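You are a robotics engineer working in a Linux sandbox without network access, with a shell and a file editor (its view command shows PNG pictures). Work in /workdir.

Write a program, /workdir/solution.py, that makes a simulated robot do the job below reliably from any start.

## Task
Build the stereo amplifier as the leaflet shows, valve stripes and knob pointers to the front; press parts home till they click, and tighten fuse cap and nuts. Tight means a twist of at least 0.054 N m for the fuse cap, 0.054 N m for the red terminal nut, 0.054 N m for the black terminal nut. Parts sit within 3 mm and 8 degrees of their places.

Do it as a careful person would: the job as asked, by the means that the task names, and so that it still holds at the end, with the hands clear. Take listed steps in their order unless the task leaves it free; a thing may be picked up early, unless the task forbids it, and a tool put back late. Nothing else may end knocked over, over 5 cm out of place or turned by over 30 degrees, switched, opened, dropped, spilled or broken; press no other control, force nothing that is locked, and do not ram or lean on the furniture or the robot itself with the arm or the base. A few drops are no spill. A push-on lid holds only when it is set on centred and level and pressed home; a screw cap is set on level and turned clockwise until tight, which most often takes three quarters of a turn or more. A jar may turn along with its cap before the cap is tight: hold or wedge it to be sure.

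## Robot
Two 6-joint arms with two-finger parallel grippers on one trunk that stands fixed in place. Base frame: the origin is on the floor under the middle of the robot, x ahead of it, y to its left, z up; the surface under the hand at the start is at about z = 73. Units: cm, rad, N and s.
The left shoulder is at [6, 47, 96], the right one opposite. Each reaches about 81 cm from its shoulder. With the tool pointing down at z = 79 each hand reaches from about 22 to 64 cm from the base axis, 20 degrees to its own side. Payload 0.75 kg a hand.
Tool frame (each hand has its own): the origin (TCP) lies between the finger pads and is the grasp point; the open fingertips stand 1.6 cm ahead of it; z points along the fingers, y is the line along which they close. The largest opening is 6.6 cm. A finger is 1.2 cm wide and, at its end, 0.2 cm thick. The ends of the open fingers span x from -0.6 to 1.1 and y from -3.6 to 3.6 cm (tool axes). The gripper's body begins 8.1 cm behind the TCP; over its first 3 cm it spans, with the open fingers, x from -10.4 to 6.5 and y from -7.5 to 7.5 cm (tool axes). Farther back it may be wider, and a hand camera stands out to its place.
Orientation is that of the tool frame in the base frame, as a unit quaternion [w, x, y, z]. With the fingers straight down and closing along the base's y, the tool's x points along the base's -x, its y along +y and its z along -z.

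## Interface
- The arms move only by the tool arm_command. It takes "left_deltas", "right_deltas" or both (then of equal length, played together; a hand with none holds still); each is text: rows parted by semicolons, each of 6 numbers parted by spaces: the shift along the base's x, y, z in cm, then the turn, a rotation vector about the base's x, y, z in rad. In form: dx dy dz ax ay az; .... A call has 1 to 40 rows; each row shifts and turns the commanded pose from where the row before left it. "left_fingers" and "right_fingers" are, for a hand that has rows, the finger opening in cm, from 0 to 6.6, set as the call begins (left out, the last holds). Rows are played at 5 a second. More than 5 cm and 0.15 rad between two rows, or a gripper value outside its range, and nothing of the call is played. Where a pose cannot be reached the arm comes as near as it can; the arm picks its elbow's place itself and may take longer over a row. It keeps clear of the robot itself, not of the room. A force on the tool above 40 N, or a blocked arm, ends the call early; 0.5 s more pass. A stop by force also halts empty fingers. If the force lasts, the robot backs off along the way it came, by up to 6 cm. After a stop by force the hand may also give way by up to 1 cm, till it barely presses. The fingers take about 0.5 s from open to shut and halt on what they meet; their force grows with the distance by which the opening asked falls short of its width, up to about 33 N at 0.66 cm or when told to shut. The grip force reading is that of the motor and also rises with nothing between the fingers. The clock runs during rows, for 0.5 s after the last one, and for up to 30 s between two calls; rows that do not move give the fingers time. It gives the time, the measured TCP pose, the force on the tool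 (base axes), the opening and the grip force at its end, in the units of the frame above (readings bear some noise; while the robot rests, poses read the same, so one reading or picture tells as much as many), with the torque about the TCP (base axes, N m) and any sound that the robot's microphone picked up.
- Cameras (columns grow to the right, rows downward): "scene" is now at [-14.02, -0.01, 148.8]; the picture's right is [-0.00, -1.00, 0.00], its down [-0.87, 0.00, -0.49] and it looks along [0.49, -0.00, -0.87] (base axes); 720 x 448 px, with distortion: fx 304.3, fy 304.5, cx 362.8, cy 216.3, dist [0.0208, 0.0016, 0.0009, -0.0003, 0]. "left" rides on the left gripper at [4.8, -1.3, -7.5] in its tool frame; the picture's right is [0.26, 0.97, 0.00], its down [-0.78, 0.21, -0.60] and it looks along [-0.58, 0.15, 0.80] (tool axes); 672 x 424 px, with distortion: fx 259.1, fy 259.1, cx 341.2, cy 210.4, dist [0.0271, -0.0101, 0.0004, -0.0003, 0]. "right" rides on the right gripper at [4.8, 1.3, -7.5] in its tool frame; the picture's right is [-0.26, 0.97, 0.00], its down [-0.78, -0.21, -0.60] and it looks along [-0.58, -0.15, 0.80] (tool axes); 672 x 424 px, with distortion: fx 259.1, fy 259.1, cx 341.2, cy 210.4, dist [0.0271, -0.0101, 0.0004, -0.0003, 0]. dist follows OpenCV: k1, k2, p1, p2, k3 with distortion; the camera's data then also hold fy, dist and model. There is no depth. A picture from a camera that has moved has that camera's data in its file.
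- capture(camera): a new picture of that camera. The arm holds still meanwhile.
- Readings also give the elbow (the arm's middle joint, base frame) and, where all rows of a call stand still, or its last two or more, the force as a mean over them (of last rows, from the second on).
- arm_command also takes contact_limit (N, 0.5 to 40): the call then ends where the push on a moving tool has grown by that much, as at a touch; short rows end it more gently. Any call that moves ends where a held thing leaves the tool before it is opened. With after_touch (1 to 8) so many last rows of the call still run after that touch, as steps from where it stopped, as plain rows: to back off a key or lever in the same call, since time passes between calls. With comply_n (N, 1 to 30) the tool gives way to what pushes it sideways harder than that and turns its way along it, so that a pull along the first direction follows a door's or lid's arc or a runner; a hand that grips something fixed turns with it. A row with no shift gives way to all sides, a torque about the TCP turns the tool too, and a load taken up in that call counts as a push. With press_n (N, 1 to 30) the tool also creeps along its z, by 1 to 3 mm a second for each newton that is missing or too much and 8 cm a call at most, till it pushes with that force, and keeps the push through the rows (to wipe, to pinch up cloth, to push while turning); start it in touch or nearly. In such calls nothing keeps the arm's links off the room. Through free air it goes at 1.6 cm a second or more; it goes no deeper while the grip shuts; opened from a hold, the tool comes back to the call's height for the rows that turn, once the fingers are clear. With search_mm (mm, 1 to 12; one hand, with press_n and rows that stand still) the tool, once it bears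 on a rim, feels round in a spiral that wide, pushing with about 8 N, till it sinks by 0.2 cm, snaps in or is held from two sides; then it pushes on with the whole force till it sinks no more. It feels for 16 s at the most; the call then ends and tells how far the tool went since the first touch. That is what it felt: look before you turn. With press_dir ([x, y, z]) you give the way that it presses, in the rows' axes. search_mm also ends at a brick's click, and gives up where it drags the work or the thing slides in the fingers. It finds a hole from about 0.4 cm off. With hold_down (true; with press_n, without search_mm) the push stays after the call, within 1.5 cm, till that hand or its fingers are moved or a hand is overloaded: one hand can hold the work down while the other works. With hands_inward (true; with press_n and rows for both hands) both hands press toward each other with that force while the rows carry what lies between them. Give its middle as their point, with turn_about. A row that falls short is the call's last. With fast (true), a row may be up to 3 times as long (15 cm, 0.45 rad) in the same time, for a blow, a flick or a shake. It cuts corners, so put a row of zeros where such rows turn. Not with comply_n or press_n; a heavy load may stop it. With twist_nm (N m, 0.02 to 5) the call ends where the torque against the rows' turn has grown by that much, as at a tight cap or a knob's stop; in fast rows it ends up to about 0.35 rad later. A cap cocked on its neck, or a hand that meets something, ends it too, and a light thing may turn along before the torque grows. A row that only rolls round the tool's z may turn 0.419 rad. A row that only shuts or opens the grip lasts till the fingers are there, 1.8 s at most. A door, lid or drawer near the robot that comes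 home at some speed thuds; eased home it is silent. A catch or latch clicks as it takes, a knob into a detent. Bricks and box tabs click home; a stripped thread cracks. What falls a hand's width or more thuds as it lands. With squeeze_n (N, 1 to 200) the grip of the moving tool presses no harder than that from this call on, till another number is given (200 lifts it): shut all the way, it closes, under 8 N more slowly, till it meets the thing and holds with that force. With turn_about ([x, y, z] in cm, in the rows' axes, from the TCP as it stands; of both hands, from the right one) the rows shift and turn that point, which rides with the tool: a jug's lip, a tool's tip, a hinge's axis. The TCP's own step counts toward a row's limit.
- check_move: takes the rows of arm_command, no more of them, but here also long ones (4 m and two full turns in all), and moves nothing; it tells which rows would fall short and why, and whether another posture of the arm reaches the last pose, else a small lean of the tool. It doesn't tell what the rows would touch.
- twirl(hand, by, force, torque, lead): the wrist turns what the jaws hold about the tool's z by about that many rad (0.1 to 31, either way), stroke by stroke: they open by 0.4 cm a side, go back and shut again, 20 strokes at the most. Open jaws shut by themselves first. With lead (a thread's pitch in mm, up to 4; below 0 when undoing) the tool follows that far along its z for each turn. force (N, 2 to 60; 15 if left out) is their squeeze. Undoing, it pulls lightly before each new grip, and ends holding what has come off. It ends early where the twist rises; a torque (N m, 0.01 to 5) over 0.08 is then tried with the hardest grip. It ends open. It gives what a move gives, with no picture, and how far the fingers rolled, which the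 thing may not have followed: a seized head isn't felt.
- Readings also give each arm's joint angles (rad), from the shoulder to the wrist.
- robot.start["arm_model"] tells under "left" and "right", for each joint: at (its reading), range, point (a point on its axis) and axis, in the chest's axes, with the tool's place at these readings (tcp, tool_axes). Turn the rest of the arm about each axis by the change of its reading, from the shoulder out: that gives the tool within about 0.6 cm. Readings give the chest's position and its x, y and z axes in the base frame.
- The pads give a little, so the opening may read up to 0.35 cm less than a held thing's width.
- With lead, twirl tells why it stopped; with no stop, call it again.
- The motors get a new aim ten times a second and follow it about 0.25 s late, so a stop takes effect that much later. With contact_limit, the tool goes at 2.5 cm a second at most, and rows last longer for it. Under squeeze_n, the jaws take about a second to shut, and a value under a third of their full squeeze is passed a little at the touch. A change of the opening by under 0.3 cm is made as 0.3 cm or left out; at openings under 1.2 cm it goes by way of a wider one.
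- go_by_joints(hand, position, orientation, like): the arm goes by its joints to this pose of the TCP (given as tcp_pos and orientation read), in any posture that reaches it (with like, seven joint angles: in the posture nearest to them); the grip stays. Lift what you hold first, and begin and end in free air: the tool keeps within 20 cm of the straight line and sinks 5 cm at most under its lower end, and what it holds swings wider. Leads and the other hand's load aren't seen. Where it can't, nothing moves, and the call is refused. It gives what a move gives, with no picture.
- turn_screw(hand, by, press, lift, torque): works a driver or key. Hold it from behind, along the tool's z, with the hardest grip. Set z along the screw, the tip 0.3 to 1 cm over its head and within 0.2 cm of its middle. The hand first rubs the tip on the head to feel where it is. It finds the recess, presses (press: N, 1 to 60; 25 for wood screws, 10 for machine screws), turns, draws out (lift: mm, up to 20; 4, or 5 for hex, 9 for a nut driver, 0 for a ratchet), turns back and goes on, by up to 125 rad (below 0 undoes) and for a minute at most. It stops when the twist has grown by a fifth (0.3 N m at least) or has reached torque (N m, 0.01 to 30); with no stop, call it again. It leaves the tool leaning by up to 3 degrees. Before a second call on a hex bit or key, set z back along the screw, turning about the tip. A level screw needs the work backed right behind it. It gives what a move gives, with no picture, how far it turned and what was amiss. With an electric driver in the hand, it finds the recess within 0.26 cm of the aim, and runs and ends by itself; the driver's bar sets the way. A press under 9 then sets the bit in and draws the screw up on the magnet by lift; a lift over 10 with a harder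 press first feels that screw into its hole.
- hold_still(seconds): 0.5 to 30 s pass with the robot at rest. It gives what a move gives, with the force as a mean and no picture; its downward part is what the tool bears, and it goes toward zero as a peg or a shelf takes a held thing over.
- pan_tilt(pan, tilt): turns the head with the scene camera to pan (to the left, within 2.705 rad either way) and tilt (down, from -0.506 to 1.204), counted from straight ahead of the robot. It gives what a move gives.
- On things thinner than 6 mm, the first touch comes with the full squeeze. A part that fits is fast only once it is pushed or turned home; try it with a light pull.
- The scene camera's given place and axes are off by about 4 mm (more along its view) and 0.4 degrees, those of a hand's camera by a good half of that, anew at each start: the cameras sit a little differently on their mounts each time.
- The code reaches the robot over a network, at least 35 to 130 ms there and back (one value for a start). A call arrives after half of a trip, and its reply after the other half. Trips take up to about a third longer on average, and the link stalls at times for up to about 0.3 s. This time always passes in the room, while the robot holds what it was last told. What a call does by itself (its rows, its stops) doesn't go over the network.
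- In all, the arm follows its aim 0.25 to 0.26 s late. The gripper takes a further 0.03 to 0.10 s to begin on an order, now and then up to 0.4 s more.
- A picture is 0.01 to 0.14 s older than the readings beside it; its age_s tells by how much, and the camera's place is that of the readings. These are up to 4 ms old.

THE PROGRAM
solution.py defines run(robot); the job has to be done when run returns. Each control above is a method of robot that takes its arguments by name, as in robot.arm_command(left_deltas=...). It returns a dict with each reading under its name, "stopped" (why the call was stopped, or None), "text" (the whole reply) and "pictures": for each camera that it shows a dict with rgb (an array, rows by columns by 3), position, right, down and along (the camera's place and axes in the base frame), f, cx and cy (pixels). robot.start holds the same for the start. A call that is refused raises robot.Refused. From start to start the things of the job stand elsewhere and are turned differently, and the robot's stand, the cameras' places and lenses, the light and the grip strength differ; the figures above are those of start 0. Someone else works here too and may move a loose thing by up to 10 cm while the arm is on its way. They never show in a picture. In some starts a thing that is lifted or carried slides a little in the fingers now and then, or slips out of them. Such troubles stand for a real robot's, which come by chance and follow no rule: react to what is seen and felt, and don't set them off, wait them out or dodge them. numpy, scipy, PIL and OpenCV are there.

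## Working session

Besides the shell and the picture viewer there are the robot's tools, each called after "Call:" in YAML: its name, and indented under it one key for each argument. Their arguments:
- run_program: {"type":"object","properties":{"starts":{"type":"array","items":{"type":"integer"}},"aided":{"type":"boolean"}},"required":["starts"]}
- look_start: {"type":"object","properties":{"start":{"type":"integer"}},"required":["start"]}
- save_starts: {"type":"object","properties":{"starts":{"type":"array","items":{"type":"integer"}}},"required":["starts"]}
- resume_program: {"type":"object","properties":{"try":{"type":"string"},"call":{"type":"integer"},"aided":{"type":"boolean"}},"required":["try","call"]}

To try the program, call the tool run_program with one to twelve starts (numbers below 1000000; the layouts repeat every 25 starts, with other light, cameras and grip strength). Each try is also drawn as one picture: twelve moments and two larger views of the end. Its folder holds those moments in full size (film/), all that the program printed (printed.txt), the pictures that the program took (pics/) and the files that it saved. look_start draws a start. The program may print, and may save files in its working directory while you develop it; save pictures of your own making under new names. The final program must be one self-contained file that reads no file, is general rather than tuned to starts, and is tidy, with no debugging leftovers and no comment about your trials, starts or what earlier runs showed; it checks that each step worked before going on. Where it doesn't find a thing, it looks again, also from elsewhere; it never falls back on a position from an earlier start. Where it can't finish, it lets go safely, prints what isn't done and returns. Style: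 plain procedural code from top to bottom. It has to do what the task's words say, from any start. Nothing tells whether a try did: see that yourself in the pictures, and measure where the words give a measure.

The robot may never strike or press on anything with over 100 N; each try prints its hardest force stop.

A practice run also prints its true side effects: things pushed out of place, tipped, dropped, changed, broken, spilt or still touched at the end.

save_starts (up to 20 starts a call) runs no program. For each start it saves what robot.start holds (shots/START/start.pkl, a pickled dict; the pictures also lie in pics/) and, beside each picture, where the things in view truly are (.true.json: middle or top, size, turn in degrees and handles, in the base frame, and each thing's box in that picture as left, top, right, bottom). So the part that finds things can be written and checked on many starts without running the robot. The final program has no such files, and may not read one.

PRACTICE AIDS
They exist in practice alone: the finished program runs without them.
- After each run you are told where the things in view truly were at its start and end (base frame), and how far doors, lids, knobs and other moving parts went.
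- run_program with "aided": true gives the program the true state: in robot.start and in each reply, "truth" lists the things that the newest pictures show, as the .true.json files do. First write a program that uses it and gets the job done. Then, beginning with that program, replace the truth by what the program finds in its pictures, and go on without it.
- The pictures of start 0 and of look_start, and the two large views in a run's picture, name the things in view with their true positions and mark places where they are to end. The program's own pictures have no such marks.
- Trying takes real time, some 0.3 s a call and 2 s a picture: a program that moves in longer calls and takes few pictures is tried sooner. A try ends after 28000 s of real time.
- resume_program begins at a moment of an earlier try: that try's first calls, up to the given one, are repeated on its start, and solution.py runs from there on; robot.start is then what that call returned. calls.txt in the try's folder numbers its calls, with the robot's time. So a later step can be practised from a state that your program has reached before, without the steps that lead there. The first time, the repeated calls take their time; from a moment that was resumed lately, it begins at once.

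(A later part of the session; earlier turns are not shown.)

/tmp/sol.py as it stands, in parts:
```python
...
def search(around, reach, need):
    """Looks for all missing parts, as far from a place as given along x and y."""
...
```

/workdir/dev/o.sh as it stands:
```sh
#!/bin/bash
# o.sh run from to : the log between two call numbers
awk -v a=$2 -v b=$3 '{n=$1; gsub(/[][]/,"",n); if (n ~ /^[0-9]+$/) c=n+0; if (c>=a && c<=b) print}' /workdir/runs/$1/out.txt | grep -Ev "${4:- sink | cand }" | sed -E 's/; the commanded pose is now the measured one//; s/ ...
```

Call:
run_program:
  starts: [0,1,2,3,4,5,7,8,9,13,14,21]
  aided: true

```text
start 0: the program ran to its end; ended at 2148 s after 1206 calls; force stops 0; side effects: amp cap0 on the floor; picture: runs/040_start0/film.png
truly, at the start (base frame, cm): cartridge fuse middle [45.7, -25.5, 75.6], turned -90.0 degrees; output valve middle [45.7, 49.0, 78.9], turned -115.0 degrees; rectifier valve middle [45.7, 34.0, 79.4], turned -70.0 degrees; output valve middle [45.7, 41.5, 78.9], turned -55.0 degrees; small driver valve middle [46.3, -8.9, 75.0], turned -94.0 degrees; valve shield middle [30.7, -9.1, 75.4], turned 85.0 degrees; smoothing capacitor middle [34.8, 33.1, 75.5], turned -105.0 degrees; output transformer middle [32.0, 53.2, 76.6], turned 86.0 degrees; pointer knob middle [27.7, 43.5, 75.0], turned -50.0 degrees; small driver valve middle [45.7, -19.5, 77.3], turned -120.0 degrees; valve shield middle [24.5, -15.9, 75.4], turned -178.0 degrees; smoothing capacitor middle [24.8, 21.7, 75.5], turned 51.0 degrees; output transformer middle [55.9, -29.9, 76.0], turned -7.0 degrees; pointer knob middle [27.7, 35.5, 75.0], turned -145.0 degrees; red terminal nut middle [24.2, -10.8, 74.8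], turned -72.0 degrees; fuse cap middle [24.0, -6.5, 75.0], turned 162.0 degrees
truly, at the end (base frame, cm): output valve middle [45.7, 49.0, 78.9], turned -115.0 degrees; rectifier valve middle [45.7, 34.0, 79.4], turned -70.0 degrees; output valve middle [45.7, 41.5, 78.9], turned -55.0 degrees; small driver valve middle [35.8, 4.6, 82.3], turned -89.0 degrees; valve shield middle [35.8, 15.3, 82.4], turned -60.0 degrees; output transformer middle [45.4, 23.3, 82.5], turned 91.0 degrees; pointer knob middle [27.7, 43.5, 75.0], turned -50.0 degrees; small driver valve middle [35.8, 15.3, 82.4], turned -92.0 degrees; valve shield middle [35.8, 4.7, 82.4], turned 105.0 degrees; smoothing capacitor middle [45.4, 3.0, 82.1], turned 144.0 degrees; output transformer middle [45.4, -3.3, 82.5], turned -90.0 degrees; pointer knob middle [27.7, 35.5, 75.0], turned -145.0 degrees; red terminal nut middle [24.2, -10.8, 74.8], turned -72.0 degrees; black terminal nut middle [20.7, -14.6, 74.8], turned 162.0 degrees; fuse cap middle [24.0, -6.5, 75.0], turned 162.0 degrees; pilot lamp jewel middle [22.2, -23.9, 74.9], turned -17.0 degrees

start 1: the program ran to its end; ended at 3012 s after 1556 calls; force stops 1, the hardest at 44 N; side effects: amp cap1 is still touched; picture: runs/040_start1/film.png
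truly, at the start (base frame, cm): cartridge fuse middle [60.7, -35.5, 75.6], turned -90.0 degrees; output valve middle [60.7, 39.0, 78.9], turned -115.0 degrees; rectifier valve middle [60.7, 24.0, 79.4], turned -70.0 degrees; output valve middle [60.7, 31.5, 78.9], turned -55.0 degrees; small driver valve middle [60.7, -23.0, 77.3], turned -75.0 degrees; valve shield middle [55.8, -20.6, 75.4], turned 36.0 degrees; smoothing capacitor middle [48.6, 31.2, 75.5], turned 59.0 degrees; output transformer middle [48.1, 45.2, 76.4], turned 90.0 degrees; pointer knob middle [42.7, 33.5, 75.0], turned -50.0 degrees; small driver valve middle [60.7, -29.5, 77.3], turned -120.0 degrees; valve shield middle [39.8, -17.7, 75.4], turned -9.0 degrees; smoothing capacitor middle [39.2, 17.3, 75.5], turned 66.0 degrees; output transformer middle [56.4, -44.6, 76.5], turned -90.0 degrees; pointer knob middle [42.7, 25.5, 75.0], turned -145.0 degrees; red terminal nut middle [44.8, -27.8, 74.8], turned -135.0 degrees; black terminal nut middle [39.2, -45.8, 73.8], turned -110.0 degrees
truly, at the end (base frame, cm): cartridge fuse middle [60.7, -35.5, 75.6], turned -90.0 degrees; output valve middle [60.7, 39.0, 78.9], turned -115.0 degrees; rectifier valve middle [60.7, 24.0, 79.4], turned -70.0 degrees; output valve middle [60.7, 31.5, 78.9], turned -55.0 degrees; valve shield middle [50.8, -5.3, 82.4], turned 106.0 degrees; smoothing capacitor middle [60.4, -7.0, 82.1], turned 151.0 degrees; output transformer middle [60.4, 13.3, 82.5], turned 91.0 degrees; pointer knob middle [42.7, 33.5, 75.0], turned -50.0 degrees; valve shield middle [50.8, 5.3, 82.4], turned -104.0 degrees; output transformer middle [60.4, -13.3, 82.5], turned -91.0 degrees; pointer knob middle [42.7, 25.5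, 75.0], turned -145.0 degrees; red terminal nut middle [44.8, -27.8, 74.8], turned -135.0 degrees; black terminal nut middle [39.2, -45.8, 73.8], turned -110.0 degrees; fuse cap middle [53.8, -26.6, 75.0], turned -81.0 degrees; pilot lamp jewel middle [34.8, -42.5, 74.9], turned 103.0 degrees

start 2: the program ran to its end; ended at 2054 s after 1094 calls; force stops 0; side effects: amp can1 on the floor; picture: runs/040_start2/film.png
truly, at the start (base frame, cm): cartridge fuse middle [55.7, -35.5, 75.6], turned -90.0 degrees; output valve middle [55.7, 39.0, 78.9], turned -115.0 degrees; rectifier valve middle [55.7, 24.0, 79.4], turned -70.0 degrees; output valve middle [55.7, 31.5, 78.9], turned -55.0 degrees; small driver valve middle [55.7, -23.0, 77.3], turned -75.0 degrees; valve shield middle [49.7, -20.2, 75.4], turned 151.0 degrees; smoothing capacitor middle [49.4, 27.3, 75.5], turned -45.0 degrees; output transformer middle [41.4, 42.3, 76.6], turned 82.0 degrees; pointer knob middle [37.7, 33.5, 75.0], turned -50.0 degrees; small driver valve middle [55.7, -29.5, 77.3], turned -120.0 degrees; valve shield middle [36.2, -9.3, 75.4], turned -112.0 degrees; smoothing capacitor middle [49.1, 20.2, 75.5], turned 14.0 degrees; output transformer middle [31.9, -35.2, 76.6], turned 134.0 degrees; pointer knob middle [38.2, 23.7, 75.0], turned 149.0 degrees; red terminal nut middle [37.7, -27.1, 74.8], turned -33.0 degrees; black terminal nut middle [65.4, -37.8, 73.8], turned 100.0 degrees
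truly, at the end (base frame, cm): cartridge fuse middle [55.7, -35.5, 75.6], turned -90.0 degrees; output valve middle [55.7, 39.0, 78.9], turned -115.0 degrees; rectifier valve middle [55.7, 24.0, 79.4], turned -70.0 degrees; output valve middle [55.7, 31.5, 78.9], turned -55.0 degrees; valve shield middle [45.8, 5.3, 82.4], turned 162.0 degrees; smoothing capacitor middle [55.4, 7.0, 82.1], turned -74.0 degrees; output transformer middle [55.4, 13.3, 82.5], turned 91.0 degrees; pointer knob middle [37.7, 33.5, 75.0], turned -50.0 degrees; small driver valve middle [45.7, -5.3, 82.3], turned -91.0 degrees; smoothing capacitor middle [55.4, -7.0, 82.1], turned 171.0 degrees; output transformer middle [55.4, -13.3, 82.5], turned -89.0 degrees; pointer knob middle [38.2, 23.7, 75.0], turned 149.0 degrees; red terminal nut middle [37.7, -27.1, 74.8], turned -33.0 degrees; black terminal nut middle [65.4, -37.8, 73.8], turned 100.0 degrees; fuse cap middle [34.2, -19.5, 75.0], turned -87.0 degrees; pilot lamp jewel middle [50.1, -49.0, 73.9], turned -31.0 degrees

start 3: the program ran to its end; ended at 1854 s after 988 calls; force stops 0; side effects: amp cap1 on the floor; picture: runs/040_start3/film.png
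truly, at the start (base frame, cm): cartridge fuse middle [45.7, -25.5, 75.6], turned -90.0 degrees; output valve middle [45.7, 49.0, 78.9], turned -115.0 degrees; rectifier valve middle [45.7, 34.0, 79.4], turned -70.0 degrees; output valve middle [45.7, 41.5, 78.9], turned -55.0 degrees; small driver valve middle [45.7, -13.0, 77.3], turned -75.0 degrees; valve shield middle [32.4, -15.6, 75.4], turned -70.0 degrees; smoothing capacitor middle [37.0, 42.1, 75.5], turned 16.0 degrees; output transformer middle [32.2, 52.3, 76.6], turned 89.0 degrees; pointer knob middle [27.7, 43.5, 75.0], turned -50.0 degrees; small driver valve middle [45.7, -19.5, 77.3], turned -120.0 degrees; valve shield middle [39.5, -21.9, 75.4], turned -36.0 degrees; smoothing capacitor middle [25.1, 24.4, 75.5], turned -25.0 degrees; output transformer middle [53.2, -37.0, 75.6], turned 39.0 degrees; pointer knob middle [29.4, 36.8, 75.0], turned -156.0 degrees; red terminal nut middle [30.5, -21.7, 74.8], turned -33.0 degrees; black terminal nut middle [31.5, -33.6, 74.8], turned -44.0 degrees
truly, at the end (base frame, cm): output valve middle [45.7, 49.0, 78.9], turned -115.0 degrees; rectifier valve middle [45.7, 34.0, 79.4], turned -70.0 degrees; output valve middle [45.7, 41.5, 78.9], turned -55.0 degrees; small driver valve middle [35.8, 15.3, 82.3], turned -90.0 degrees; valve shield middle [35.8, 15.3, 82.4], turned -134.0 degrees; smoothing capacitor middle [45.4, 3.0, 82.1], turned 176.0 degrees; output transformer middle [45.4, 23.3, 82.5], turned 90.0 degrees; pointer knob middle [27.7, 43.5, 75.0], turned -50.0 degrees; small driver valve middle [35.8, 4.6, 82.3], turned -90.0 degrees; valve shield middle [35.8, 4.7, 82.4], turned -61.0 degrees; output transformer middle [45.4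, -3.3, 82.5], turned -91.0 degrees; pointer knob middle [29.4, 36.8, 75.0], turned -156.0 degrees; red terminal nut middle [30.5, -21.7, 74.8], turned -33.0 degrees; black terminal nut middle [31.5, -33.6, 74.8], turned -44.0 degrees; fuse cap middle [26.7, -6.2, 75.0], turned 72.0 degrees; pilot lamp jewel middle [21.0, -30.9, 74.9], turned -41.0 degrees

start 4: the program ran to its end; ended at 1874 s after 1069 calls; force stops 0; side effects: none; picture: runs/040_start4/film.png
truly, at the start (base frame, cm): cartridge fuse middle [55.7, -35.5, 75.6], turned -90.0 degrees; output valve middle [55.7, 39.0, 78.9], turned -115.0 degrees; rectifier valve middle [55.7, 24.0, 79.4], turned -70.0 degrees; output valve middle [55.7, 31.5, 78.9], turned -55.0 degrees; small driver valve middle [55.7, -23.0, 77.3], turned -75.0 degrees; valve shield middle [34.8, -9.9, 75.4], turned -137.0 degrees; smoothing capacitor middle [35.4, 4.4, 75.5], turned 72.0 degrees; output transformer middle [46.5, 44.5, 76.6], turned 90.0 degrees; pointer knob middle [36.6, 32.0, 75.0], turned 175.0 degrees; small driver valve middle [55.7, -29.5, 77.3], turned -120.0 degrees; valve shield middle [35.2, -19.5, 75.4], turned -57.0 degrees; smoothing capacitor middle [44.9, 22.1, 75.5], turned -69.0 degrees; output transformer middle [64.4, -40.7, 76.3], turned 0.0 degrees; pointer knob middle [37.7, 25.5, 75.0], turned -145.0 degrees; red terminal nut middle [51.4, -34.0, 74.8], turned 66.0 degrees; black terminal nut middle [34.0, -48.1, 73.8], turned 135.0 degrees
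truly, at the end (base frame, cm): cartridge fuse middle [55.7, -35.5, 75.6], turned -90.0 degrees; output valve middle [55.7, 39.0, 78.9], turned -115.0 degrees; rectifier valve middle [55.7, 24.0, 79.4], turned -70.0 degrees; output valve middle [55.7, 31.5, 78.9], turned -55.0 degrees; small driver valve middle [45.8, 5.3, 82.3], turned -91.0 degrees; valve shield middle [45.8, 5.3, 82.4], turned 118.0 degrees; smoothing capacitor middle [55.4, 7.0, 82.1], turned -47.0 degrees; output transformer middle [55.4, 13.3, 82.5], turned 91.0 degrees; pointer knob middle [36.6, 32.0, 75.0], turned 175.0 degrees; small driver valve middle [45.7, -5.3, 82.4], turned -90.0 degrees; valve shield middle [45.8, -5.3, 82.4], turned -136.0 degrees; smoothing capacitor middle [55.4, -7.0, 82.1], turned 152.0 degrees; output transformer middle [55.4, -13.3, 82.5], turned -90.0 degrees; pointer knob middle [37.7, 25.5, 75.0], turned -145.0 degrees; red terminal nut middle [51.4, -34.0, 74.8], turned 66.0 degrees; black terminal nut middle [34.0, -48.1, 73.8], turned 135.0 degrees

start 5: the program ran to its end; ended at 1872 s after 1112 calls; force stops 0; side effects: none; picture: runs/040_start5/film.png
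truly, at the start (base frame, cm): cartridge fuse middle [45.7, -25.5, 75.6], turned -90.0 degrees; output valve middle [45.7, 49.0, 78.9], turned -115.0 degrees; rectifier valve middle [45.7, 34.0, 79.4], turned -70.0 degrees; output valve middle [45.7, 41.5, 78.9], turned -55.0 degrees; small driver valve middle [45.7, -13.0, 77.3], turned -75.0 degrees; valve shield middle [40.9, -24.3, 75.4], turned 48.0 degrees; smoothing capacitor middle [36.7, 39.0, 76.9], turned -90.0 degrees; output transformer middle [23.4, 23.9, 76.6], turned 4.0 degrees; pointer knob middle [27.7, 43.5, 75.0], turned -50.0 degrees; small driver valve middle [45.7, -19.5, 77.3], turned -120.0 degrees; valve shield middle [40.3, -12.5, 75.4], turned -31.0 degrees; smoothing capacitor middle [36.7, 32.5, 76.9], turned -90.0 degrees; output transformer middle [32.1, -36.7, 76.1], turned -90.0 degrees; pointer knob middle [27.7, 35.5, 75.0], turned -145.0 degrees; red terminal nut middle [24.4, -6.5, 74.8], turned 143.0 degrees; black terminal nut middle [42.2, -39.6, 73.8], turned 51.0 degrees
truly, at the end (base frame, cm): output valve middle [45.7, 49.0, 78.9], turned -115.0 degrees; rectifier valve middle [45.7, 34.0, 79.4], turned -70.0 degrees; output valve middle [45.7, 41.5, 78.9], turned -55.0 degrees; valve shield middle [35.8, 4.7, 82.4], turned 1.0 degrees; smoothing capacitor middle [45.4, 3.0, 82.1], turned 13.0 degrees; output transformer middle [45.4, 23.3, 82.5], turned 90.0 degrees; pointer knob middle [27.7, 43.5, 75.0], turned -50.0 degrees; small driver valve middle [35.9, 4.7, 82.3], turned -88.0 degrees; valve shield middle [35.8, 15.3, 82.4], turned -136.0 degrees; smoothing capacitor middle [45.4, 17.0, 82.1], turned 159.0 degrees; output transformer middle [45.4,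 -3.3, 82.5], turned -90.0 degrees; pointer knob middle [27.7, 35.5, 75.0], turned -145.0 degrees; red terminal nut middle [24.4, -6.5, 74.8], turned 143.0 degrees; black terminal nut middle [42.2, -39.6, 73.8], turned 51.0 degrees; fuse cap middle [29.2, -26.0, 75.0], turned -27.0 degrees; pilot lamp jewel middle [44.8, -39.4, 73.9], turned -29.0 degrees

start 7: the program ran to its end; ended at 2094 s after 1106 calls; force stops 0; side effects: none; picture: runs/040_start7/film.png
truly, at the start (base frame, cm): cartridge fuse middle [60.7, -35.5, 75.6], turned -90.0 degrees; output valve middle [60.7, 39.0, 78.9], turned -115.0 degrees; rectifier valve middle [60.7, 24.0, 79.4], turned -70.0 degrees; output valve middle [60.7, 31.5, 78.9], turned -55.0 degrees; small driver valve middle [60.7, -23.0, 77.3], turned -75.0 degrees; valve shield middle [53.0, -22.4, 75.4], turned 83.0 degrees; smoothing capacitor middle [53.9, 30.9, 75.5], turned 50.0 degrees; output transformer middle [52.1, 42.7, 76.7], turned 90.0 degrees; pointer knob middle [42.7, 33.5, 75.0], turned -50.0 degrees; small driver valve middle [60.7, -29.5, 77.3], turned -120.0 degrees; valve shield middle [54.8, -30.5, 75.4], turned 41.0 degrees; smoothing capacitor middle [52.0, 24.2, 75.5], turned -7.0 degrees; output transformer middle [40.4, -41.8, 76.6], turned -98.0 degrees; pointer knob middle [42.7, 25.5, 75.0], turned -145.0 degrees; red terminal nut middle [47.1, -28.2, 74.8], turned -69.0 degrees; black terminal nut middle [48.3, -47.3, 73.8], turned -64.0 degrees
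truly, at the end (base frame, cm): cartridge fuse middle [60.7, -35.5, 75.6], turned -90.0 degrees; output valve middle [60.7, 39.0, 78.9], turned -115.0 degrees; rectifier valve middle [60.7, 24.0, 79.4], turned -70.0 degrees; output valve middle [60.7, 31.5, 78.9], turned -55.0 degrees; valve shield middle [50.8, 5.3, 82.4], turned -30.0 degrees; smoothing capacitor middle [60.4, 7.0, 82.1], turned -166.0 degrees; output transformer middle [60.4, 13.3, 82.5], turned 90.0 degrees; pointer knob middle [42.7, 33.5, 75.0], turned -50.0 degrees; valve shield middle [50.8, -5.3, 82.4], turned 138.0 degrees; smoothing capacitor middle [60.4, -7.0, 82.1], turned -140.0 degrees; output transformer middle [60.4, -13.3, 82.5], turned -91.0 degrees; pointer knob middle [42.7, 25.7, 75.0], turned -148.0 degrees; red terminal nut middle [47.1, -28.2, 74.8], turned -69.0 degrees; black terminal nut middle [48.3, -47.3, 73.8], turned -64.0 degrees; fuse cap middle [39.2, -12.9, 75.0], turned -28.0 degrees; pilot lamp jewel middle [37.1, -32.3, 74.9], turned -165.0 degrees

start 8: the program ran to its end; ended at 2389 s after 1288 calls; force stops 1, the hardest at 40 N; side effects: none; picture: runs/040_start8/film.png
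truly, at the start (base frame, cm): cartridge fuse middle [55.7, -35.5, 75.6], turned -90.0 degrees; output valve middle [55.7, 39.0, 78.9], turned -115.0 degrees; rectifier valve middle [55.7, 24.0, 79.4], turned -70.0 degrees; output valve middle [55.7, 31.5, 78.9], turned -55.0 degrees; small driver valve middle [55.7, -23.0, 77.3], turned -75.0 degrees; valve shield middle [45.6, -21.8, 75.4], turned -164.0 degrees; smoothing capacitor middle [45.4, 32.0, 75.5], turned -95.0 degrees; output transformer middle [64.2, 36.9, 76.3], turned 0.0 degrees; pointer knob middle [37.7, 33.5, 75.0], turned -50.0 degrees; small driver valve middle [55.7, -29.5, 77.3], turned -120.0 degrees; valve shield middle [47.0, -27.9, 75.4], turned -116.0 degrees; smoothing capacitor middle [34.9, 7.1, 75.5], turned -39.0 degrees; output transformer middle [27.2, -21.9, 76.2], turned -180.0 degrees; pointer knob middle [37.4, 26.6, 75.0], turned 178.0 degrees; red terminal nut middle [52.5, -35.3, 74.8], turned 122.0 degrees; black terminal nut middle [55.8, -46.9, 73.8], turned 29.0 degrees
truly, at the end (base frame, cm): cartridge fuse middle [55.7, -35.5, 75.6], turned -90.0 degrees; output valve middle [55.7, 39.0, 78.9], turned -115.0 degrees; rectifier valve middle [55.7, 24.0, 79.4], turned -70.0 degrees; output valve middle [55.7, 31.5, 78.9], turned -55.0 degrees; small driver valve middle [45.8, 5.3, 82.3], turned -90.0 degrees; valve shield middle [45.8, 5.3, 82.4], turned -156.0 degrees; smoothing capacitor middle [55.4, 7.0, 82.1], turned 97.0 degrees; output transformer middle [55.4, 13.3, 82.5], turned 90.0 degrees; pointer knob middle [37.7, 33.5, 75.0], turned -50.0 degrees; small driver valve middle [45.9, -5.3, 82.3], turned -91.0 degrees; valve shield middle [45.8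, -5.3, 82.4], turned -32.0 degrees; smoothing capacitor middle [55.4, -7.0, 82.1], turned -117.0 degrees; output transformer middle [55.4, -13.3, 82.5], turned -90.0 degrees; pointer knob middle [37.4, 26.6, 75.0], turned 178.0 degrees; red terminal nut middle [52.5, -35.3, 74.8], turned 122.0 degrees; black terminal nut middle [55.8, -46.9, 73.8], turned 29.0 degrees

start 9: the program ran to its end; ended at 1857 s after 1042 calls; force stops 0; side effects: none; picture: runs/040_start9/film.png
truly, at the start (base frame, cm): cartridge fuse middle [55.7, -35.5, 75.6], turned -90.0 degrees; output valve middle [55.7, 39.0, 78.9], turned -115.0 degrees; rectifier valve middle [55.7, 24.0, 79.4], turned -70.0 degrees; output valve middle [55.7, 31.5, 78.9], turned -55.0 degrees; small driver valve middle [55.7, -19.0, 75.0], turned -84.0 degrees; valve shield middle [42.2, -22.5, 75.4], turned 93.0 degrees; smoothing capacitor middle [46.7, 29.0, 76.9], turned -90.0 degrees; output transformer middle [46.0, 44.7, 76.5], turned 90.0 degrees; pointer knob middle [41.1, 34.7, 75.0], turned 134.0 degrees; small driver valve middle [55.7, -29.5, 77.3], turned -120.0 degrees; valve shield middle [43.8, -28.8, 75.4], turned 8.0 degrees; smoothing capacitor middle [46.7, 22.5, 76.9], turned -90.0 degrees; output transformer middle [30.9, -29.8, 76.6], turned 174.0 degrees; pointer knob middle [39.4, 23.7, 75.0], turned -41.0 degrees; red terminal nut middle [35.6, -14.5, 74.8], turned 123.0 degrees; black terminal nut middle [59.7, -46.7, 73.8], turned -91.0 degrees
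truly, at the end (base frame, cm): cartridge fuse middle [55.7, -35.5, 75.6], turned -90.0 degrees; output valve middle [55.7, 39.0, 78.9], turned -115.0 degrees; rectifier valve middle [55.7, 24.0, 79.4], turned -70.0 degrees; output valve middle [55.7, 31.5, 78.9], turned -55.0 degrees; small driver valve middle [45.8, -5.3, 82.3], turned -88.0 degrees; valve shield middle [45.8, 5.3, 82.4], turned -61.0 degrees; smoothing capacitor middle [55.4, 7.0, 82.1], turned 168.0 degrees; output transformer middle [55.4, 13.3, 82.5], turned 90.0 degrees; pointer knob middle [41.1, 34.7, 75.0], turned 134.0 degrees; small driver valve middle [45.8, 5.3, 82.4], turned -91.0 degrees; valve shield middle [45.8, -5.3, 82.4], turned -163.0 degrees; smoothing capacitor middle [55.4, -7.0, 82.1], turned -134.0 degrees; output transformer middle [55.4, -13.3, 82.5], turned 90.0 degrees; pointer knob middle [39.4, 23.7, 75.0], turned -42.0 degrees; red terminal nut middle [35.6, -14.5, 74.8], turned 123.0 degrees; black terminal nut middle [59.7, -46.7, 73.8], turned -91.0 degrees

start 13: the program ran to its end; ended at 1752 s after 994 calls; force stops 0; side effects: none; picture: runs/040_start13/film.png
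truly, at the start (base frame, cm): cartridge fuse middle [55.7, -35.5, 75.6], turned -90.0 degrees; rectifier valve middle [55.7, 24.0, 79.4], turned -70.0 degrees; output valve middle [55.7, 31.5, 78.9], turned -55.0 degrees; small driver valve middle [55.7, -23.0, 77.3], turned -75.0 degrees; valve shield middle [48.2, -21.9, 75.4], turned -47.0 degrees; smoothing capacitor middle [44.5, 30.5, 75.5], turned 62.0 degrees; output transformer middle [45.1, 42.2, 76.9], turned -170.0 degrees; pointer knob middle [37.7, 33.5, 75.0], turned -50.0 degrees; small driver valve middle [55.7, -29.5, 77.3], turned -120.0 degrees; valve shield middle [51.4, -27.9, 75.4], turned 0.0 degrees; smoothing capacitor middle [35.9, 16.3, 75.5], turned -91.0 degrees; output transformer middle [48.4, -45.9, 76.2], turned -89.0 degrees; pointer knob middle [37.7, 25.5, 75.0], turned -145.0 degrees; red terminal nut middle [34.1, -28.3, 74.8], turned 35.0 degrees; black terminal nut middle [26.1, -33.8, 73.8], turned -129.0 degrees; fuse cap middle [35.7, -35.6, 75.0], turned -4.0 degrees
truly, at the end (base frame, cm): cartridge fuse middle [55.7, -35.5, 75.6], turned -90.0 degrees; output valve middle [55.7, 39.0, 78.9], turned -115.0 degrees; rectifier valve middle [55.7, 24.0, 79.4], turned -70.0 degrees; output valve middle [55.7, 31.5, 78.9], turned -55.0 degrees; small driver valve middle [45.7, 5.2, 82.4], turned -90.0 degrees; valve shield middle [45.8, -5.3, 82.4], turned 174.0 degrees; smoothing capacitor middle [55.4, -7.0, 82.1], turned -128.0 degrees; output transformer middle [55.4, 13.3, 82.5], turned 90.0 degrees; pointer knob middle [37.6, 33.3, 75.0], turned -53.0 degrees; small driver valve middle [45.8, -5.3, 82.4], turned -89.0 degrees; valve shield middle [45.8, 5.3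, 82.4], turned -169.0 degrees; smoothing capacitor middle [55.4, 7.0, 82.1], turned -158.0 degrees; output transformer middle [55.4, -13.3, 82.5], turned -90.0 degrees; pointer knob middle [37.7, 25.5, 75.0], turned -145.0 degrees; red terminal nut middle [34.1, -28.3, 74.8], turned 35.0 degrees; black terminal nut middle [26.1, -33.8, 73.8], turned -129.0 degrees

start 14: the program ran to its end; ended at 2293 s after 1342 calls; force stops 0; side effects: none; picture: runs/040_start14/film.png
truly, at the start (base frame, cm): cartridge fuse middle [45.7, -25.5, 75.6], turned -90.0 degrees; output valve middle [45.7, 49.0, 78.9], turned -115.0 degrees; rectifier valve middle [45.7, 34.0, 79.4], turned -70.0 degrees; output valve middle [45.7, 41.5, 78.9], turned -55.0 degrees; small driver valve middle [45.7, -13.0, 77.3], turned -75.0 degrees; valve shield middle [24.1, 2.9, 75.4], turned -86.0 degrees; smoothing capacitor middle [39.6, 39.7, 75.5], turned -95.0 degrees; output transformer middle [54.3, 46.1, 76.3], turned 0.0 degrees; pointer knob middle [28.8, 44.6, 75.0], turned 0.0 degrees; small driver valve middle [45.7, -19.5, 77.3], turned -120.0 degrees; valve shield middle [35.9, -22.6, 75.4], turned -82.0 degrees; smoothing capacitor middle [34.6, 33.5, 75.5], turned -112.0 degrees; output transformer middle [40.3, -32.1, 76.9], turned 50.0 degrees; pointer knob middle [27.7, 35.5, 75.0], turned -145.0 degrees; red terminal nut middle [40.1, -22.0, 74.8], turned 92.0 degrees; black terminal nut middle [48.9, -29.8, 74.8], turned -81.0 degrees
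truly, at the end (base frame, cm): output valve middle [45.7, 49.0, 78.9], turned -115.0 degrees; rectifier valve middle [45.7, 34.0, 79.4], turned -70.0 degrees; output valve middle [45.7, 41.5, 78.9], turned -55.0 degrees; small driver valve middle [35.7, 15.3, 82.4], turned -89.0 degrees; valve shield middle [35.8, 15.3, 82.4], turned -91.0 degrees; smoothing capacitor middle [45.4, 3.0, 82.1], turned 58.0 degrees; output transformer middle [45.4, 23.3, 82.5], turned 90.0 degrees; pointer knob middle [28.8, 44.6, 75.0], turned 0.0 degrees; small driver valve middle [35.8, 4.8, 82.3], turned -92.0 degrees; valve shield middle [35.8, 4.7, 82.4], turned 91.0 degrees; smoothing capacitor middle [45.4, 17.0, 82.1], turned -57.0 degrees; output transformer middle [45.4, -3.3, 82.5], turned -90.0 degrees; pointer knob middle [27.7, 35.5, 75.0], turned -145.0 degrees; red terminal nut middle [40.1, -22.0, 74.8], turned 92.0 degrees; black terminal nut middle [48.9, -29.8, 74.8], turned -81.0 degrees; fuse cap middle [32.5, -17.0, 75.0], turned 143.0 degrees

start 21: the program ran to its end; ended at 2024 s after 1220 calls; force stops 0; side effects: none; picture: runs/040_start21/film.png
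truly, at the start (base frame, cm): cartridge fuse middle [65.7, -35.5, 75.6], turned -90.0 degrees; output valve middle [65.7, 39.0, 78.9], turned -115.0 degrees; rectifier valve middle [65.7, 24.0, 79.4], turned -70.0 degrees; output valve middle [65.7, 31.5, 78.9], turned -55.0 degrees; small driver valve middle [65.7, -23.0, 77.3], turned -75.0 degrees; valve shield middle [46.0, -15.3, 75.4], turned -31.0 degrees; smoothing capacitor middle [44.3, 7.2, 75.5], turned -53.0 degrees; output transformer middle [40.7, 16.3, 76.6], turned -167.0 degrees; pointer knob middle [45.9, 34.5, 75.0], turned -165.0 degrees; small driver valve middle [65.7, -29.5, 77.3], turned -120.0 degrees; valve shield middle [61.3, -26.4, 75.4], turned -38.0 degrees; smoothing capacitor middle [43.9, 1.0, 75.5], turned -61.0 degrees; output transformer middle [42.4, -26.5, 76.6], turned 168.0 degrees; pointer knob middle [47.7, 25.5, 75.0], turned -145.0 degrees; red terminal nut middle [45.4, -19.6, 74.8], turned 68.0 degrees; black terminal nut middle [49.4, -47.5, 73.8], turned -4.0 degrees
truly, at the end (base frame, cm): cartridge fuse middle [65.7, -35.5, 75.6], turned -90.0 degrees; output valve middle [65.7, 39.0, 78.9], turned -115.0 degrees; rectifier valve middle [65.7, 24.0, 79.4], turned -70.0 degrees; output valve middle [65.7, 31.5, 78.9], turned -55.0 degrees; small driver valve middle [55.8, 5.3, 82.3], turned -89.0 degrees; valve shield middle [55.8, -5.3, 82.4], turned -133.0 degrees; smoothing capacitor middle [65.4, -7.0, 82.1], turned -168.0 degrees; output transformer middle [65.4, 13.3, 82.5], turned 91.0 degrees; pointer knob middle [45.9, 34.5, 75.0], turned -165.0 degrees; valve shield middle [55.8, 5.3, 82.4], turned -173.0 degrees; smoothing capacitor middle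 [65.4, 7.0, 82.1], turned -142.0 degrees; output transformer middle [65.4, -13.3, 82.5], turned -90.0 degrees; pointer knob middle [47.7, 25.5, 75.0], turned -145.0 degrees; red terminal nut middle [45.4, -19.6, 74.8], turned 68.0 degrees; black terminal nut middle [49.4, -47.5, 73.8], turned -4.0 degrees; fuse cap middle [52.0, -21.8, 75.0], turned 133.0 degrees
```

```bash
cd /workdir; cat > dev/dr.py <<'E'
"""one line per practised drop"""
import sys,glob,re
for f in sorted(glob.glob('/workdir/runs/'+sys.argv[1]+'/out.txt')):
    print('#',f.split('/')[3]);B=open(f).read().split('== ')[1:]
    for b,c in zip(B,B[1:]):
        m=re.search(r'INJECT (\w)\w+ (\[.*?\]) (t\d+)',b)
        if not m: continue
        n0,n1=[int(re.search(r' (\d+) t ',x).group(1)) for x in (b,c)];r=b[m.end():]
        ins=[x for x in re.findall(r'inspect.*\[([-\d.]+) \S+\] (\[.*?\]) (t\d+)',r) if float(x[0])>.3]
        ev=' '.join(f'{k}x{r.count(k)}' for k in ('SEARCH','no plan','put failed','pop','passed its limit','LOST','TOO LONG','FAILED','Error') if k in r)
        print(' ',b.split()[1][:5],n0,n1-n0,m.group(1),m.group(2),m.group(3),'->',*(ins[0][1:] if ins else '?'),ev)
E
python dev/dr.py '040_*' | sed -E 's/([0-9])\.[0-9]/\1/g'
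```

```text
# 040_start0
  trans 91 101 t [13 -32 5] t60 -> [12 -32 -2] t79 put failedx1
  trans 192 159 t [-6 41 2] t87 -> [-7 41 -2] t104 put failedx1
  capac 351 206 l [-3 23 -0] t88 -> [-3 23 -3] t90 
  capac 557 130 l [-14 20 1] t2 -> ? SEARCHx2 LOSTx2 FAILEDx1 Errorx2
  shiel 858 229 l [-7 -18 -0] t89 -> [-7 -18 -3] t90 
  shiel 1087 118 t [-2 -6 12] t5 -> [-4 -10 1] t89 put failedx1
# 040_start1
  trans 160 152 t [-9 40 -0] t90 -> [-7 46 -3] t98 put failedx1
  capac 312 140 t [-20 5 2] t73 -> [-4 31 -3] t90 SEARCHx1 put failedx1
  drive 547 128 t [6 -13 13] t3 -> [7 -29 -1] t0 SEARCHx1 put failedx1
  shiel 928 513 t [-2 5 18] t0 -> [2 -20 -3] t90 SEARCHx1 put failedx2 popx2 passed its limitx1 TOO LONGx2 FAILEDx1 Errorx2
  shiel 1441 114 t [-12 40 1] t129 -> [-12 42 -3] t89 put failedx1
# 040_start13
  trans 161 55 t [6 13 15] t1 -> [7 13 3] t2 put failedx1
  capac 216 213 t [-8 37 1] t90 -> [-3 30 -3] t89 SEARCHx1 put failedx1
  capac 429 174 t [-3 33 4] t78 -> [-0 31 -3] t93 put failedx1
  drive 603 104 l [7 -22 2] t2 -> [7 -23 -1] t1 
  shiel 777 111 t [-5 -28 0] t97 -> [3 -27 -3] t90 put failedx1
  shiel 888 105 t [-3 -27 0] t91 -> [-3 -27 -3] t91 put failedx1
# 040_start14
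  trans 88 339 l [2 -41 1] t26 -> [2 -42 -1] t91 put failedx1
  capac 491 227 t [-2 27 6] t77 -> [-2 27 9] t107 SEARCHx2 put failedx1
  capac 718 161 l [-7 38 1] t2 -> [-11 37 -4] t87 
  drive 948 107 t [-2 -5 14] t0 -> [-8 -7 1] t90 SEARCHx1 put failedx1
  shiel 1055 163 t [-2 18 13] t91 -> [-0 26 -3] t90 SEARCHx1 put failedx1
  shiel 1218 123 t [0 -9 16] t10 -> [-5 -12 1] t89 put failedx1
# 040_start2
  trans 88 131 t [-14 -35 0] t92 -> [-8 -37 -2] t90 SEARCHx1 put failedx1
  capac 322 143 l [0 20 -0] t90 -> [0 20 -3] t88 
  capac 465 127 t [-0 26 1] t95 -> [-0 26 -3] t90 put failedx1
  drive 671 190 t [0 -8 16] t0 -> [0 -4 1] t90 SEARCHx1 put failedx1
  shiel 861 135 t [-10 -2 5] t60 -> [1 -19 -3] t90 SEARCHx1 put failedx1
# 040_start21
  trans 91 166 l [-16 -27 0] t88 -> [-17 -26 -2] t90 
  trans 257 98 t [-6 29 4] t44 -> [-6 31 -1] t24 put failedx1
  capac 355 244 t [-8 1 7] t88 -> [-11 0 -2] t7 put failedx1
  capac 599 93 t [-13 -6 5] t25 -> [-13 -5 -2] t1 put failedx1
  shiel 826 281 t [-3 -6 10] t99 -> [-3 -6 12] t86 SEARCHx1 put failedx1
  shiel 1107 112 t [-15 -22 2] t71 -> [-15 -21 -3] t90 put failedx1
# 040_start3
  trans 87 103 t [14 -35 4] t77 -> [17 -35 -3] t103 put failedx1
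  trans 190 144 l [-6 42 0] t90 -> [-6 42 -2] t91 put failedx1
  capac 334 188 l [-13 14 -0] t91 -> [-13 14 -3] t90 
  capac 522 133 t [-9 35 3] t35 -> ? SEARCHx2 put failedx1 LOSTx2 FAILEDx1 Errorx2
  shiel 786 100 l [-5 -25 -0] t90 -> [-5 -25 -3] t90 
  shiel 886 101 l [1 -31 -0] t90 -> [1 -31 -3] t90 
# 040_start4
  trans 214 100 t [-7 40 1] t97 -> [-8 40 -2] t90 put failedx1
  capac 314 193 t [-12 -40 -0] t90 -> [-3 22 -3] t90 put failedx1
  capac 507 132 t [-8 -13 8] t23 -> [-12 -14 -3] t91 put failedx1
  drive 639 104 l [7 -22 2] t0 -> [7 -23 -1] t1 
  shiel 800 144 l [-12 -8 -0] t88 -> [-11 -8 -0] t89 SEARCHx1
  shiel 944 124 t [-2 -7 12] t19 -> [-2 -13 1] t89 SEARCHx1 put failedx1
# 040_start5
  trans 85 99 t [-13 39 7] t90 -> [-5 -46 -3] t85 put failedx1
  capac 297 123 t [6 7 14] t5 -> [3 6 2] t108 put failedx1
  capac 420 216 t [-3 34 7] t4 -> [1 30 -3] t90 SEARCHx1 put failedx1
  drive 711 130 l [7 -29 2] t2 -> [11 -29 -3] t115 
  shiel 841 152 l [2 -22 -0] t92 -> [2 -21 -3] t90 
  shiel 993 118 t [0 -22 3] t47 -> [1 -27 -3] t89 SEARCHx1 put failedx1
# 040_start7
  trans 157 116 t [-15 18 4] t90 -> [-15 19 -2] t90 put failedx1
  capac 273 108 t [-15 6 8] t90 -> [-14 6 -3] t89 SEARCHx1 put failedx1
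  capac 381 111 t [0 31 5] t88 -> [0 31 7] t99 SEARCHx1 put failedx1
  drive 492 343 l [7 -23 2] t3 -> [-1 -25 -4] t94 SEARCHx2
  shiel 899 100 l [-3 -25 -0] t90 -> [-3 -25 -3] t90 
  shiel 999 106 t [1 -28 -0] t74 -> [1 -29 -3] t90 put failedx1
# 040_start8
  trans 89 131 t [-10 -33 -0] t90 -> [-9 -38 -2] t90 SEARCHx1 put failedx1
  capac 344 102 l [-13 7 -0] t87 -> [-13 7 -3] t88 
  capac 446 98 l [-3 32 -0] t89 -> [-3 32 -3] t90 
  drive 640 170 l [7 -29 2] t3 -> [2 -31 -2] t80 
  shiel 810 255 t [-2 5 19] t0 -> [-1 -27 -3] t90 SEARCHx1 put failedx1 popx1 passed its limitx1
  shiel 1065 222 t [-7 -6 8] t52 -> [-4 -6 1] t90 SEARCHx1 put failedx1
# 040_start9
  trans 87 99 t [-10 -18 6] t55 -> [-14 -19 -2] t90 put failedx1
  trans 186 99 t [-8 41 2] t95 -> [-8 41 -2] t90 put failedx1
  capac 285 166 t [-15 5 10] t0 -> [-12 -3 -3] t90 SEARCHx2 put failedx1
  capac 451 162 t [7 6 12] t3 -> [1 6 1] t90 SEARCHx1 put failedx1
  shiel 861 61 t [-2 5 17] t0 -> [-2 5 3] t0 put failedx1
  shiel 922 119 t [-3 -27 8] t91 -> [-3 -28 -3] t90 SEARCHx1 put failedx1
```

```bash
cd /workdir; F=" sink | cand | held | hover | push |MOVED| before | grip "; dev/o.sh 040_start8 810 1065 "$F" | cut -c1-190; echo; dev/o.sh 040_start1 928 1441 "$F"| cut -c1-190
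```

```text
  810 inspect [802, 804, 806, 808, 810] [0.59 0.64 0.61 0.75 0.58] d [-0.0 -0.0 0.0] [-0 0 -0] [0.57 14.90] [-2.7 -5.4 3.5] t2 y-92 TRUE [-2.6 -5.4 3.1] yaw -90.0 tilt 2
  810 SEATED True [0.4 0.2 2.9] TRUE [-2.6 -5.4 3.1] yaw -90.0 tilt 2
== valve shield 5.3 810 t 1489.6 cpu 120
  814 inspect [812, 814] [0.58 0.73] d [-17.7 60.2 -0.2] [-172 -50 0] [0.70 13.45] [-2.8 -21.8 -3.8] t90 TRUE [-2.8 -21.8 -3.8] yaw -164.0 tilt 90
  816 inspect [812, 814, 816] [0.58 0.73 0.64] d [0.1 -0.1 -0.0] [-0 -0 -0] [0.72 17.74] [-2.8 -21.8 -3.8] t90 TRUE [-2.8 -21.8 -3.8] yaw -164.0 tilt 90
  816 plan right pitch 68 h 4.2 w 2.76 to [-2.6 5.3 0.0]
   [833] ['heard: thud']
INJECT travel [-2.7 5.3 19.4] t0 0.0
  835 put failed
  846 inspect [844, 846] [0.76 0.71] d [-14.0 -3.0 1.4] [-4 4 0] [0.24 1.81] [-3.9 5.5 22.1] t5 TRUE [-2.6 5.3 3.4] yaw -149.0 tilt 0
  864 SEARCH 7 views reach 14 missing ['valve shield']
  868 inspect [866, 868] [0.72 0.63] d [0.2 -0.1 -0.2] [-0 -0 0] [0.66 31.40] [-1.4 -27.9 -3.9] t90 TRUE [-1.4 -27.9 -3.8] yaw -116.0 tilt 90
  868 plan right pitch -68 h 4.2 w 2.76 to [-2.6 5.3 0.0]
   [904] ['heard: snap']
   [905] ['the right : [0.68, 0.51, -0.16]']
    906 feel [5.6 3.8 60.9] [-2.0 1.6 4.9] 3 F [-4 -8 2]
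  913 misfit [0.64 6.34 0.08] False False True
  927 inspect [925, 927] [0.69 0.68] d [19.9 -3.7 -49.8] [-40 77 12] [0.67 inf] [2.3 7.3 1.4] t91 TRUE [2.3 7.3 1.4] yaw -52.0 tilt 90
  928 top left 35.00
   [933] ['stopped in row 11 (left hand): the force on the tool passed its limit at 40 N ']
  943 inspect [941, 943] [0.58 0.50] d [-6.2 4.4 -0.9] [0 -1 0] [0.68 inf] [1.7 7.8 1.3] t90 TRUE [1.7 7.8 1.4] yaw 127.0 tilt 90
  943 SEATED True [18.7 12.8 90.0] TRUE [1.7 7.8 1.4] yaw 127.0 tilt 90
  943 plan left pitch 127 h 1.8 w 2.76 to [-13.8 43.1 -3.8]
  979 inspect [977, 979] [0.69 0.60] d [0.6 -0.5 0.1] [-0 0 0] [0.67 32.54] [-15.4 40.3 -3.8] t89 TRUE [-15.4 40.4 -3.8] yaw -30.0 tilt 90
  979 plan left pitch -45 h 4.0 w 2.76 to [-2.6 5.3 0.0]
   [1011] ['the left : [-0.28, 0.3, -0.12]', 'heard: pop']
    1012 feel [-5.4 2.2 61.3] [0.2 3.0 -3.2] 4 F [-1 1 4]
  1018 misfit [0.07 6.23 0.03] False False False
   [1044] ['heard: snap']
   [1046] ['the left : [-1.18, -0.08, -0.16]']
    1047 feel [-15.0 1.7 61.1] [2.7 2.0 2.1] 3 F [2 -4 4]
  1051 misfit [0.66 6.92 0.48] False False True
  1065 inspect [1063, 1065] [0.73 0.71] d [-6.5 -2.5 -69.0] [-1 28 -16] [0.85 inf] [-2.6 5.3 3.2] t0 TRUE [-2.6 5.3 3.2] yaw -156.0 tilt 0
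  1065 SEATED True [0.4 0.2 0.5] TRUE [-2.6 5.3 3.2] yaw -156.0 tilt 0
== valve shield -5.3 1065 t 1939.7 cpu 140

  928 inspect [924, 926, 928] [0.64 0.66 0.49] d [-0.1 -0.1 0.0] [-0 0 -0] [0.56 25.96] [-2.7 -5.4 3.5] t2 y-94 TRUE [-2.6 -5.4 3.1] yaw -92.0 tilt 3
  928 SEATED True [0.6 0.4 4.7] TRUE [-2.6 -5.4 3.1] yaw -92.0 tilt 3
== valve shield 5.3 928 t 1956.5 cpu 139
  932 inspect [930, 932] [0.63 0.60] d [-10.0 -61.7 -0.6] [177 -29 0] [0.69 28.70] [-13.6 -17.6 -3.8] t90 TRUE [-13.6 -17.7 -3.8] yaw -9.0 tilt 90
  932 plan right pitch -68 h 4.2 w 2.76 to [-2.6 5.3 0.0]
   [945] ['heard: thud']
INJECT travel [-2.6 5.4 18.2] t0 0.0
  947 put failed
  957 inspect [955, 957] [0.71 0.74] d [-5.0 3.9 3.6] [-2 9 1] [0.16 5.78] [-2.7 6.2 21.3] t9 TRUE [-2.6 5.3 3.4] yaw -102.0 tilt 0
  977 SEARCH 8 views reach 14 missing ['smoothing capacitor', 'valve shield']
  981 inspect [979, 981] [0.67 0.72] d [-0.1 0.1 -0.3] [-0 -0 0] [0.80 15.19] [2.4 -20.5 -3.8] t90 TRUE [2.3 -20.6 -3.8] yaw 36.0 tilt 90
  981 plan right pitch 68 h 4.2 w 2.76 to [-2.6 5.3 0.0]
   [1016] ['the right : [-0.41, 0.12, -0.08]']
    1017 feel [-6.3 0.9 63.7] [-2.0 1.7 3.5] 0 F [1 1 0]
  1024 misfit [0.42 6.50 0.07] False False False
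   [1051] ['the right : [0.2, 0.58, -0.03]']
    1052 feel [-0.7 2.3 62.8] [-2.7 2.8 -0.8] 7 F [-3 -4 7]
  1056 misfit [0.27 6.38 0.04] False False False
   [1090] ['heard: snap']
   [1091] ['the right : [-0.28, 0.48, -0.12]']
    1092 feel [-6.1 3.1 61.8] [-1.8 2.2 0.2] 0 F [-1 -4 0]
  1098 misfit [0.56 6.30 0.02] False False True
  1112 inspect [1110, 1112] [0.73 0.65] d [-1.2 2.2 -48.7] [-72 70 69] [0.48 inf] [-3.2 9.1 1.4] t91 TRUE [-3.3 10.9 1.4] yaw -178.0 tilt 90
  1113 top left -15.00
   [1118] ['stopped in row 9 (left hand): the force on the tool passed its limit at 44 N ']
   [1124] ['heard: pop']
  1127 inspect [1125, 1127] [0.49 0.63] d [-0.3 14.4 -1.5] [1 0 4] [0.76 inf] [-3.4 10.5 1.3] t90 TRUE [-3.4 10.5 1.4] yaw -174.0 tilt 90
  1127 SEATED True [21.7 12.7 89.6] TRUE [-3.4 10.5 1.4] yaw -174.0 tilt 90
  1127 plan left pitch 45 h 4.0 w 2.76 to [-2.6 5.3 0.0]
   [1164] ['the left : [-0.58, 0.07, -0.16]']
    1165 feel [-6.0 3.7 62.9] [1.1 1.4 0.6] 2 F [-2 4 2]
  1172 misfit [0.23 6.43 0.05] False False False
   [1189] ['the left : [0.9, 0.51, -0.02]']
    1190 feel [8.1 7.4 63.8] [1.3 2.0 0.7] 2 F [-6 5 1]
  1197 misfit [1.05 6.41 0.03] False False False
   [1226] ['heard: snap']
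   [1227] ['the left : [1.14, 0.4, -0.09]']
    1228 feel [7.8 5.3 61.3] [2.2 2.6 0.7] 6 F [3 -6 7]
  1232 misfit [0.92 6.31 0.05] False False True
  1247 inspect [1245, 1247] [0.79 0.72] d [66.4 35.0 -50.4] [97 58 -111] [0.80 inf] [2.6 7.1 1.3] t90 TRUE [2.6 7.1 1.4] yaw 134.0 tilt 90
  1249 top right 45.00
  1264 inspect [1262, 1264] [0.53 0.51] d [-8.0 8.3 1.5] [1 -1 -0] [0.64 inf] [1.7 7.9 1.4] t91 TRUE [1.8 7.9 1.4] yaw 133.0 tilt 90
  1264 SEATED True [81.8 14.2 91.1] TRUE [1.8 7.9 1.4] yaw 133.0 tilt 90
  1264 plan left pitch 68 h 5.2 w 2.76 to [-2.6 5.3 0.0]
   [1274] ['heard: pop']
   [1276] ['heard: snap']
   [1303] ['the left : [-1.06, -0.15, -0.03]']
    1304 feel [-11.8 -0.2 61.4] [0.9 1.2 -0.1] 4 F [-1 -0 4]
  1310 misfit [0.37 6.49 0.19] False False False
   [1344] ['the left : [-0.71, 0.04, -0.15]']
    1345 feel [-7.9 1.6 60.3] [0.4 1.5 2.9] 2 F [0 -0 2]
  1352 misfit [0.42 6.25 0.01] False False False
   [1375] ['the left : [-1.06, -0.29, -0.17]']
    1376 feel [-13.0 -1.1 60.5] [1.1 1.6 0.8] 2 F [4 -7 3]
  1381 misfit [0.62 6.31 0.11] False False False
   [1410] ['the left : [-1.25, -0.35, -0.01]']
    1411 feel [-12.9 -3.0 61.7] [1.7 1.1 1.5] 3 F [0 -3 3]
  1416 misfit [0.73 6.68 0.32] False False False
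  1420 put failed
Traceback (most recent call last):
  File "/workdir/dev/e.py", line 40, in carry
    if not _carry(name,seat): print('  STEP FAILED')
           ~~~~~~^^^^^^^^^^^
  File "/workdir/src/80_job.py", line 66, in carry_out
    if not part or not (inspect(part) or part["fast"]):
                        ~~~~~~~^^^^^^
  File "/workdir/src/62_inspect.py", line 47, in inspect
    views, least = look_closely(part, []), 0.35
                   ~~~~~~~~~~~~^^^^^^^^^^
  File "/workdir/src/62_inspect.py", line 26, in look_closely
    make_way(hand)
    ~~~~~~~~^^^^^^
  File "/workdir/src/52_paths.py", line 128, in make_way
    return go_home(OTHER[hand]) or (go_home(hand) and go_home(OTHER[hand]))
           ~~~~~~~^^^^^^^^^^^^^
  File "/workdir/src/52_paths.py", line 123, in go_home
    return np.abs(ARMS[hand]["q"] - home_joints(hand)).max() < 0.1 or travel(hand, home_joints(hand))
                                                                      ~~~~~~^^^^^^^^^^^^^^^^^^^^^^^^^
  File "/workdir/src/52_paths.py", line 113, in travel
    if drive(hand, path, fingers=fingers, pace=pace, rest=2)["stopped"]:
       ~~~~~^^^^^^^^^^^^^^^^^^^^^^^^^^^^^^^^^^^^^^^^^^^^^^^^
  File "/workdir/dev/d.py", line 8, in drive
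    if R.n-S['n0']>380 and S['n0'] and not any(a['load'] for a in ARMS.values()): S['n0']=0;raise RuntimeError('STEP TOO LONG')
                                                                                            ^^^^^^^^^^^^^^^^^^^^^^^^^^^^^^^^^^^
RuntimeError: STEP TOO LONG
== valve shield -5.3 1441 t 2826.7 cpu 171
```

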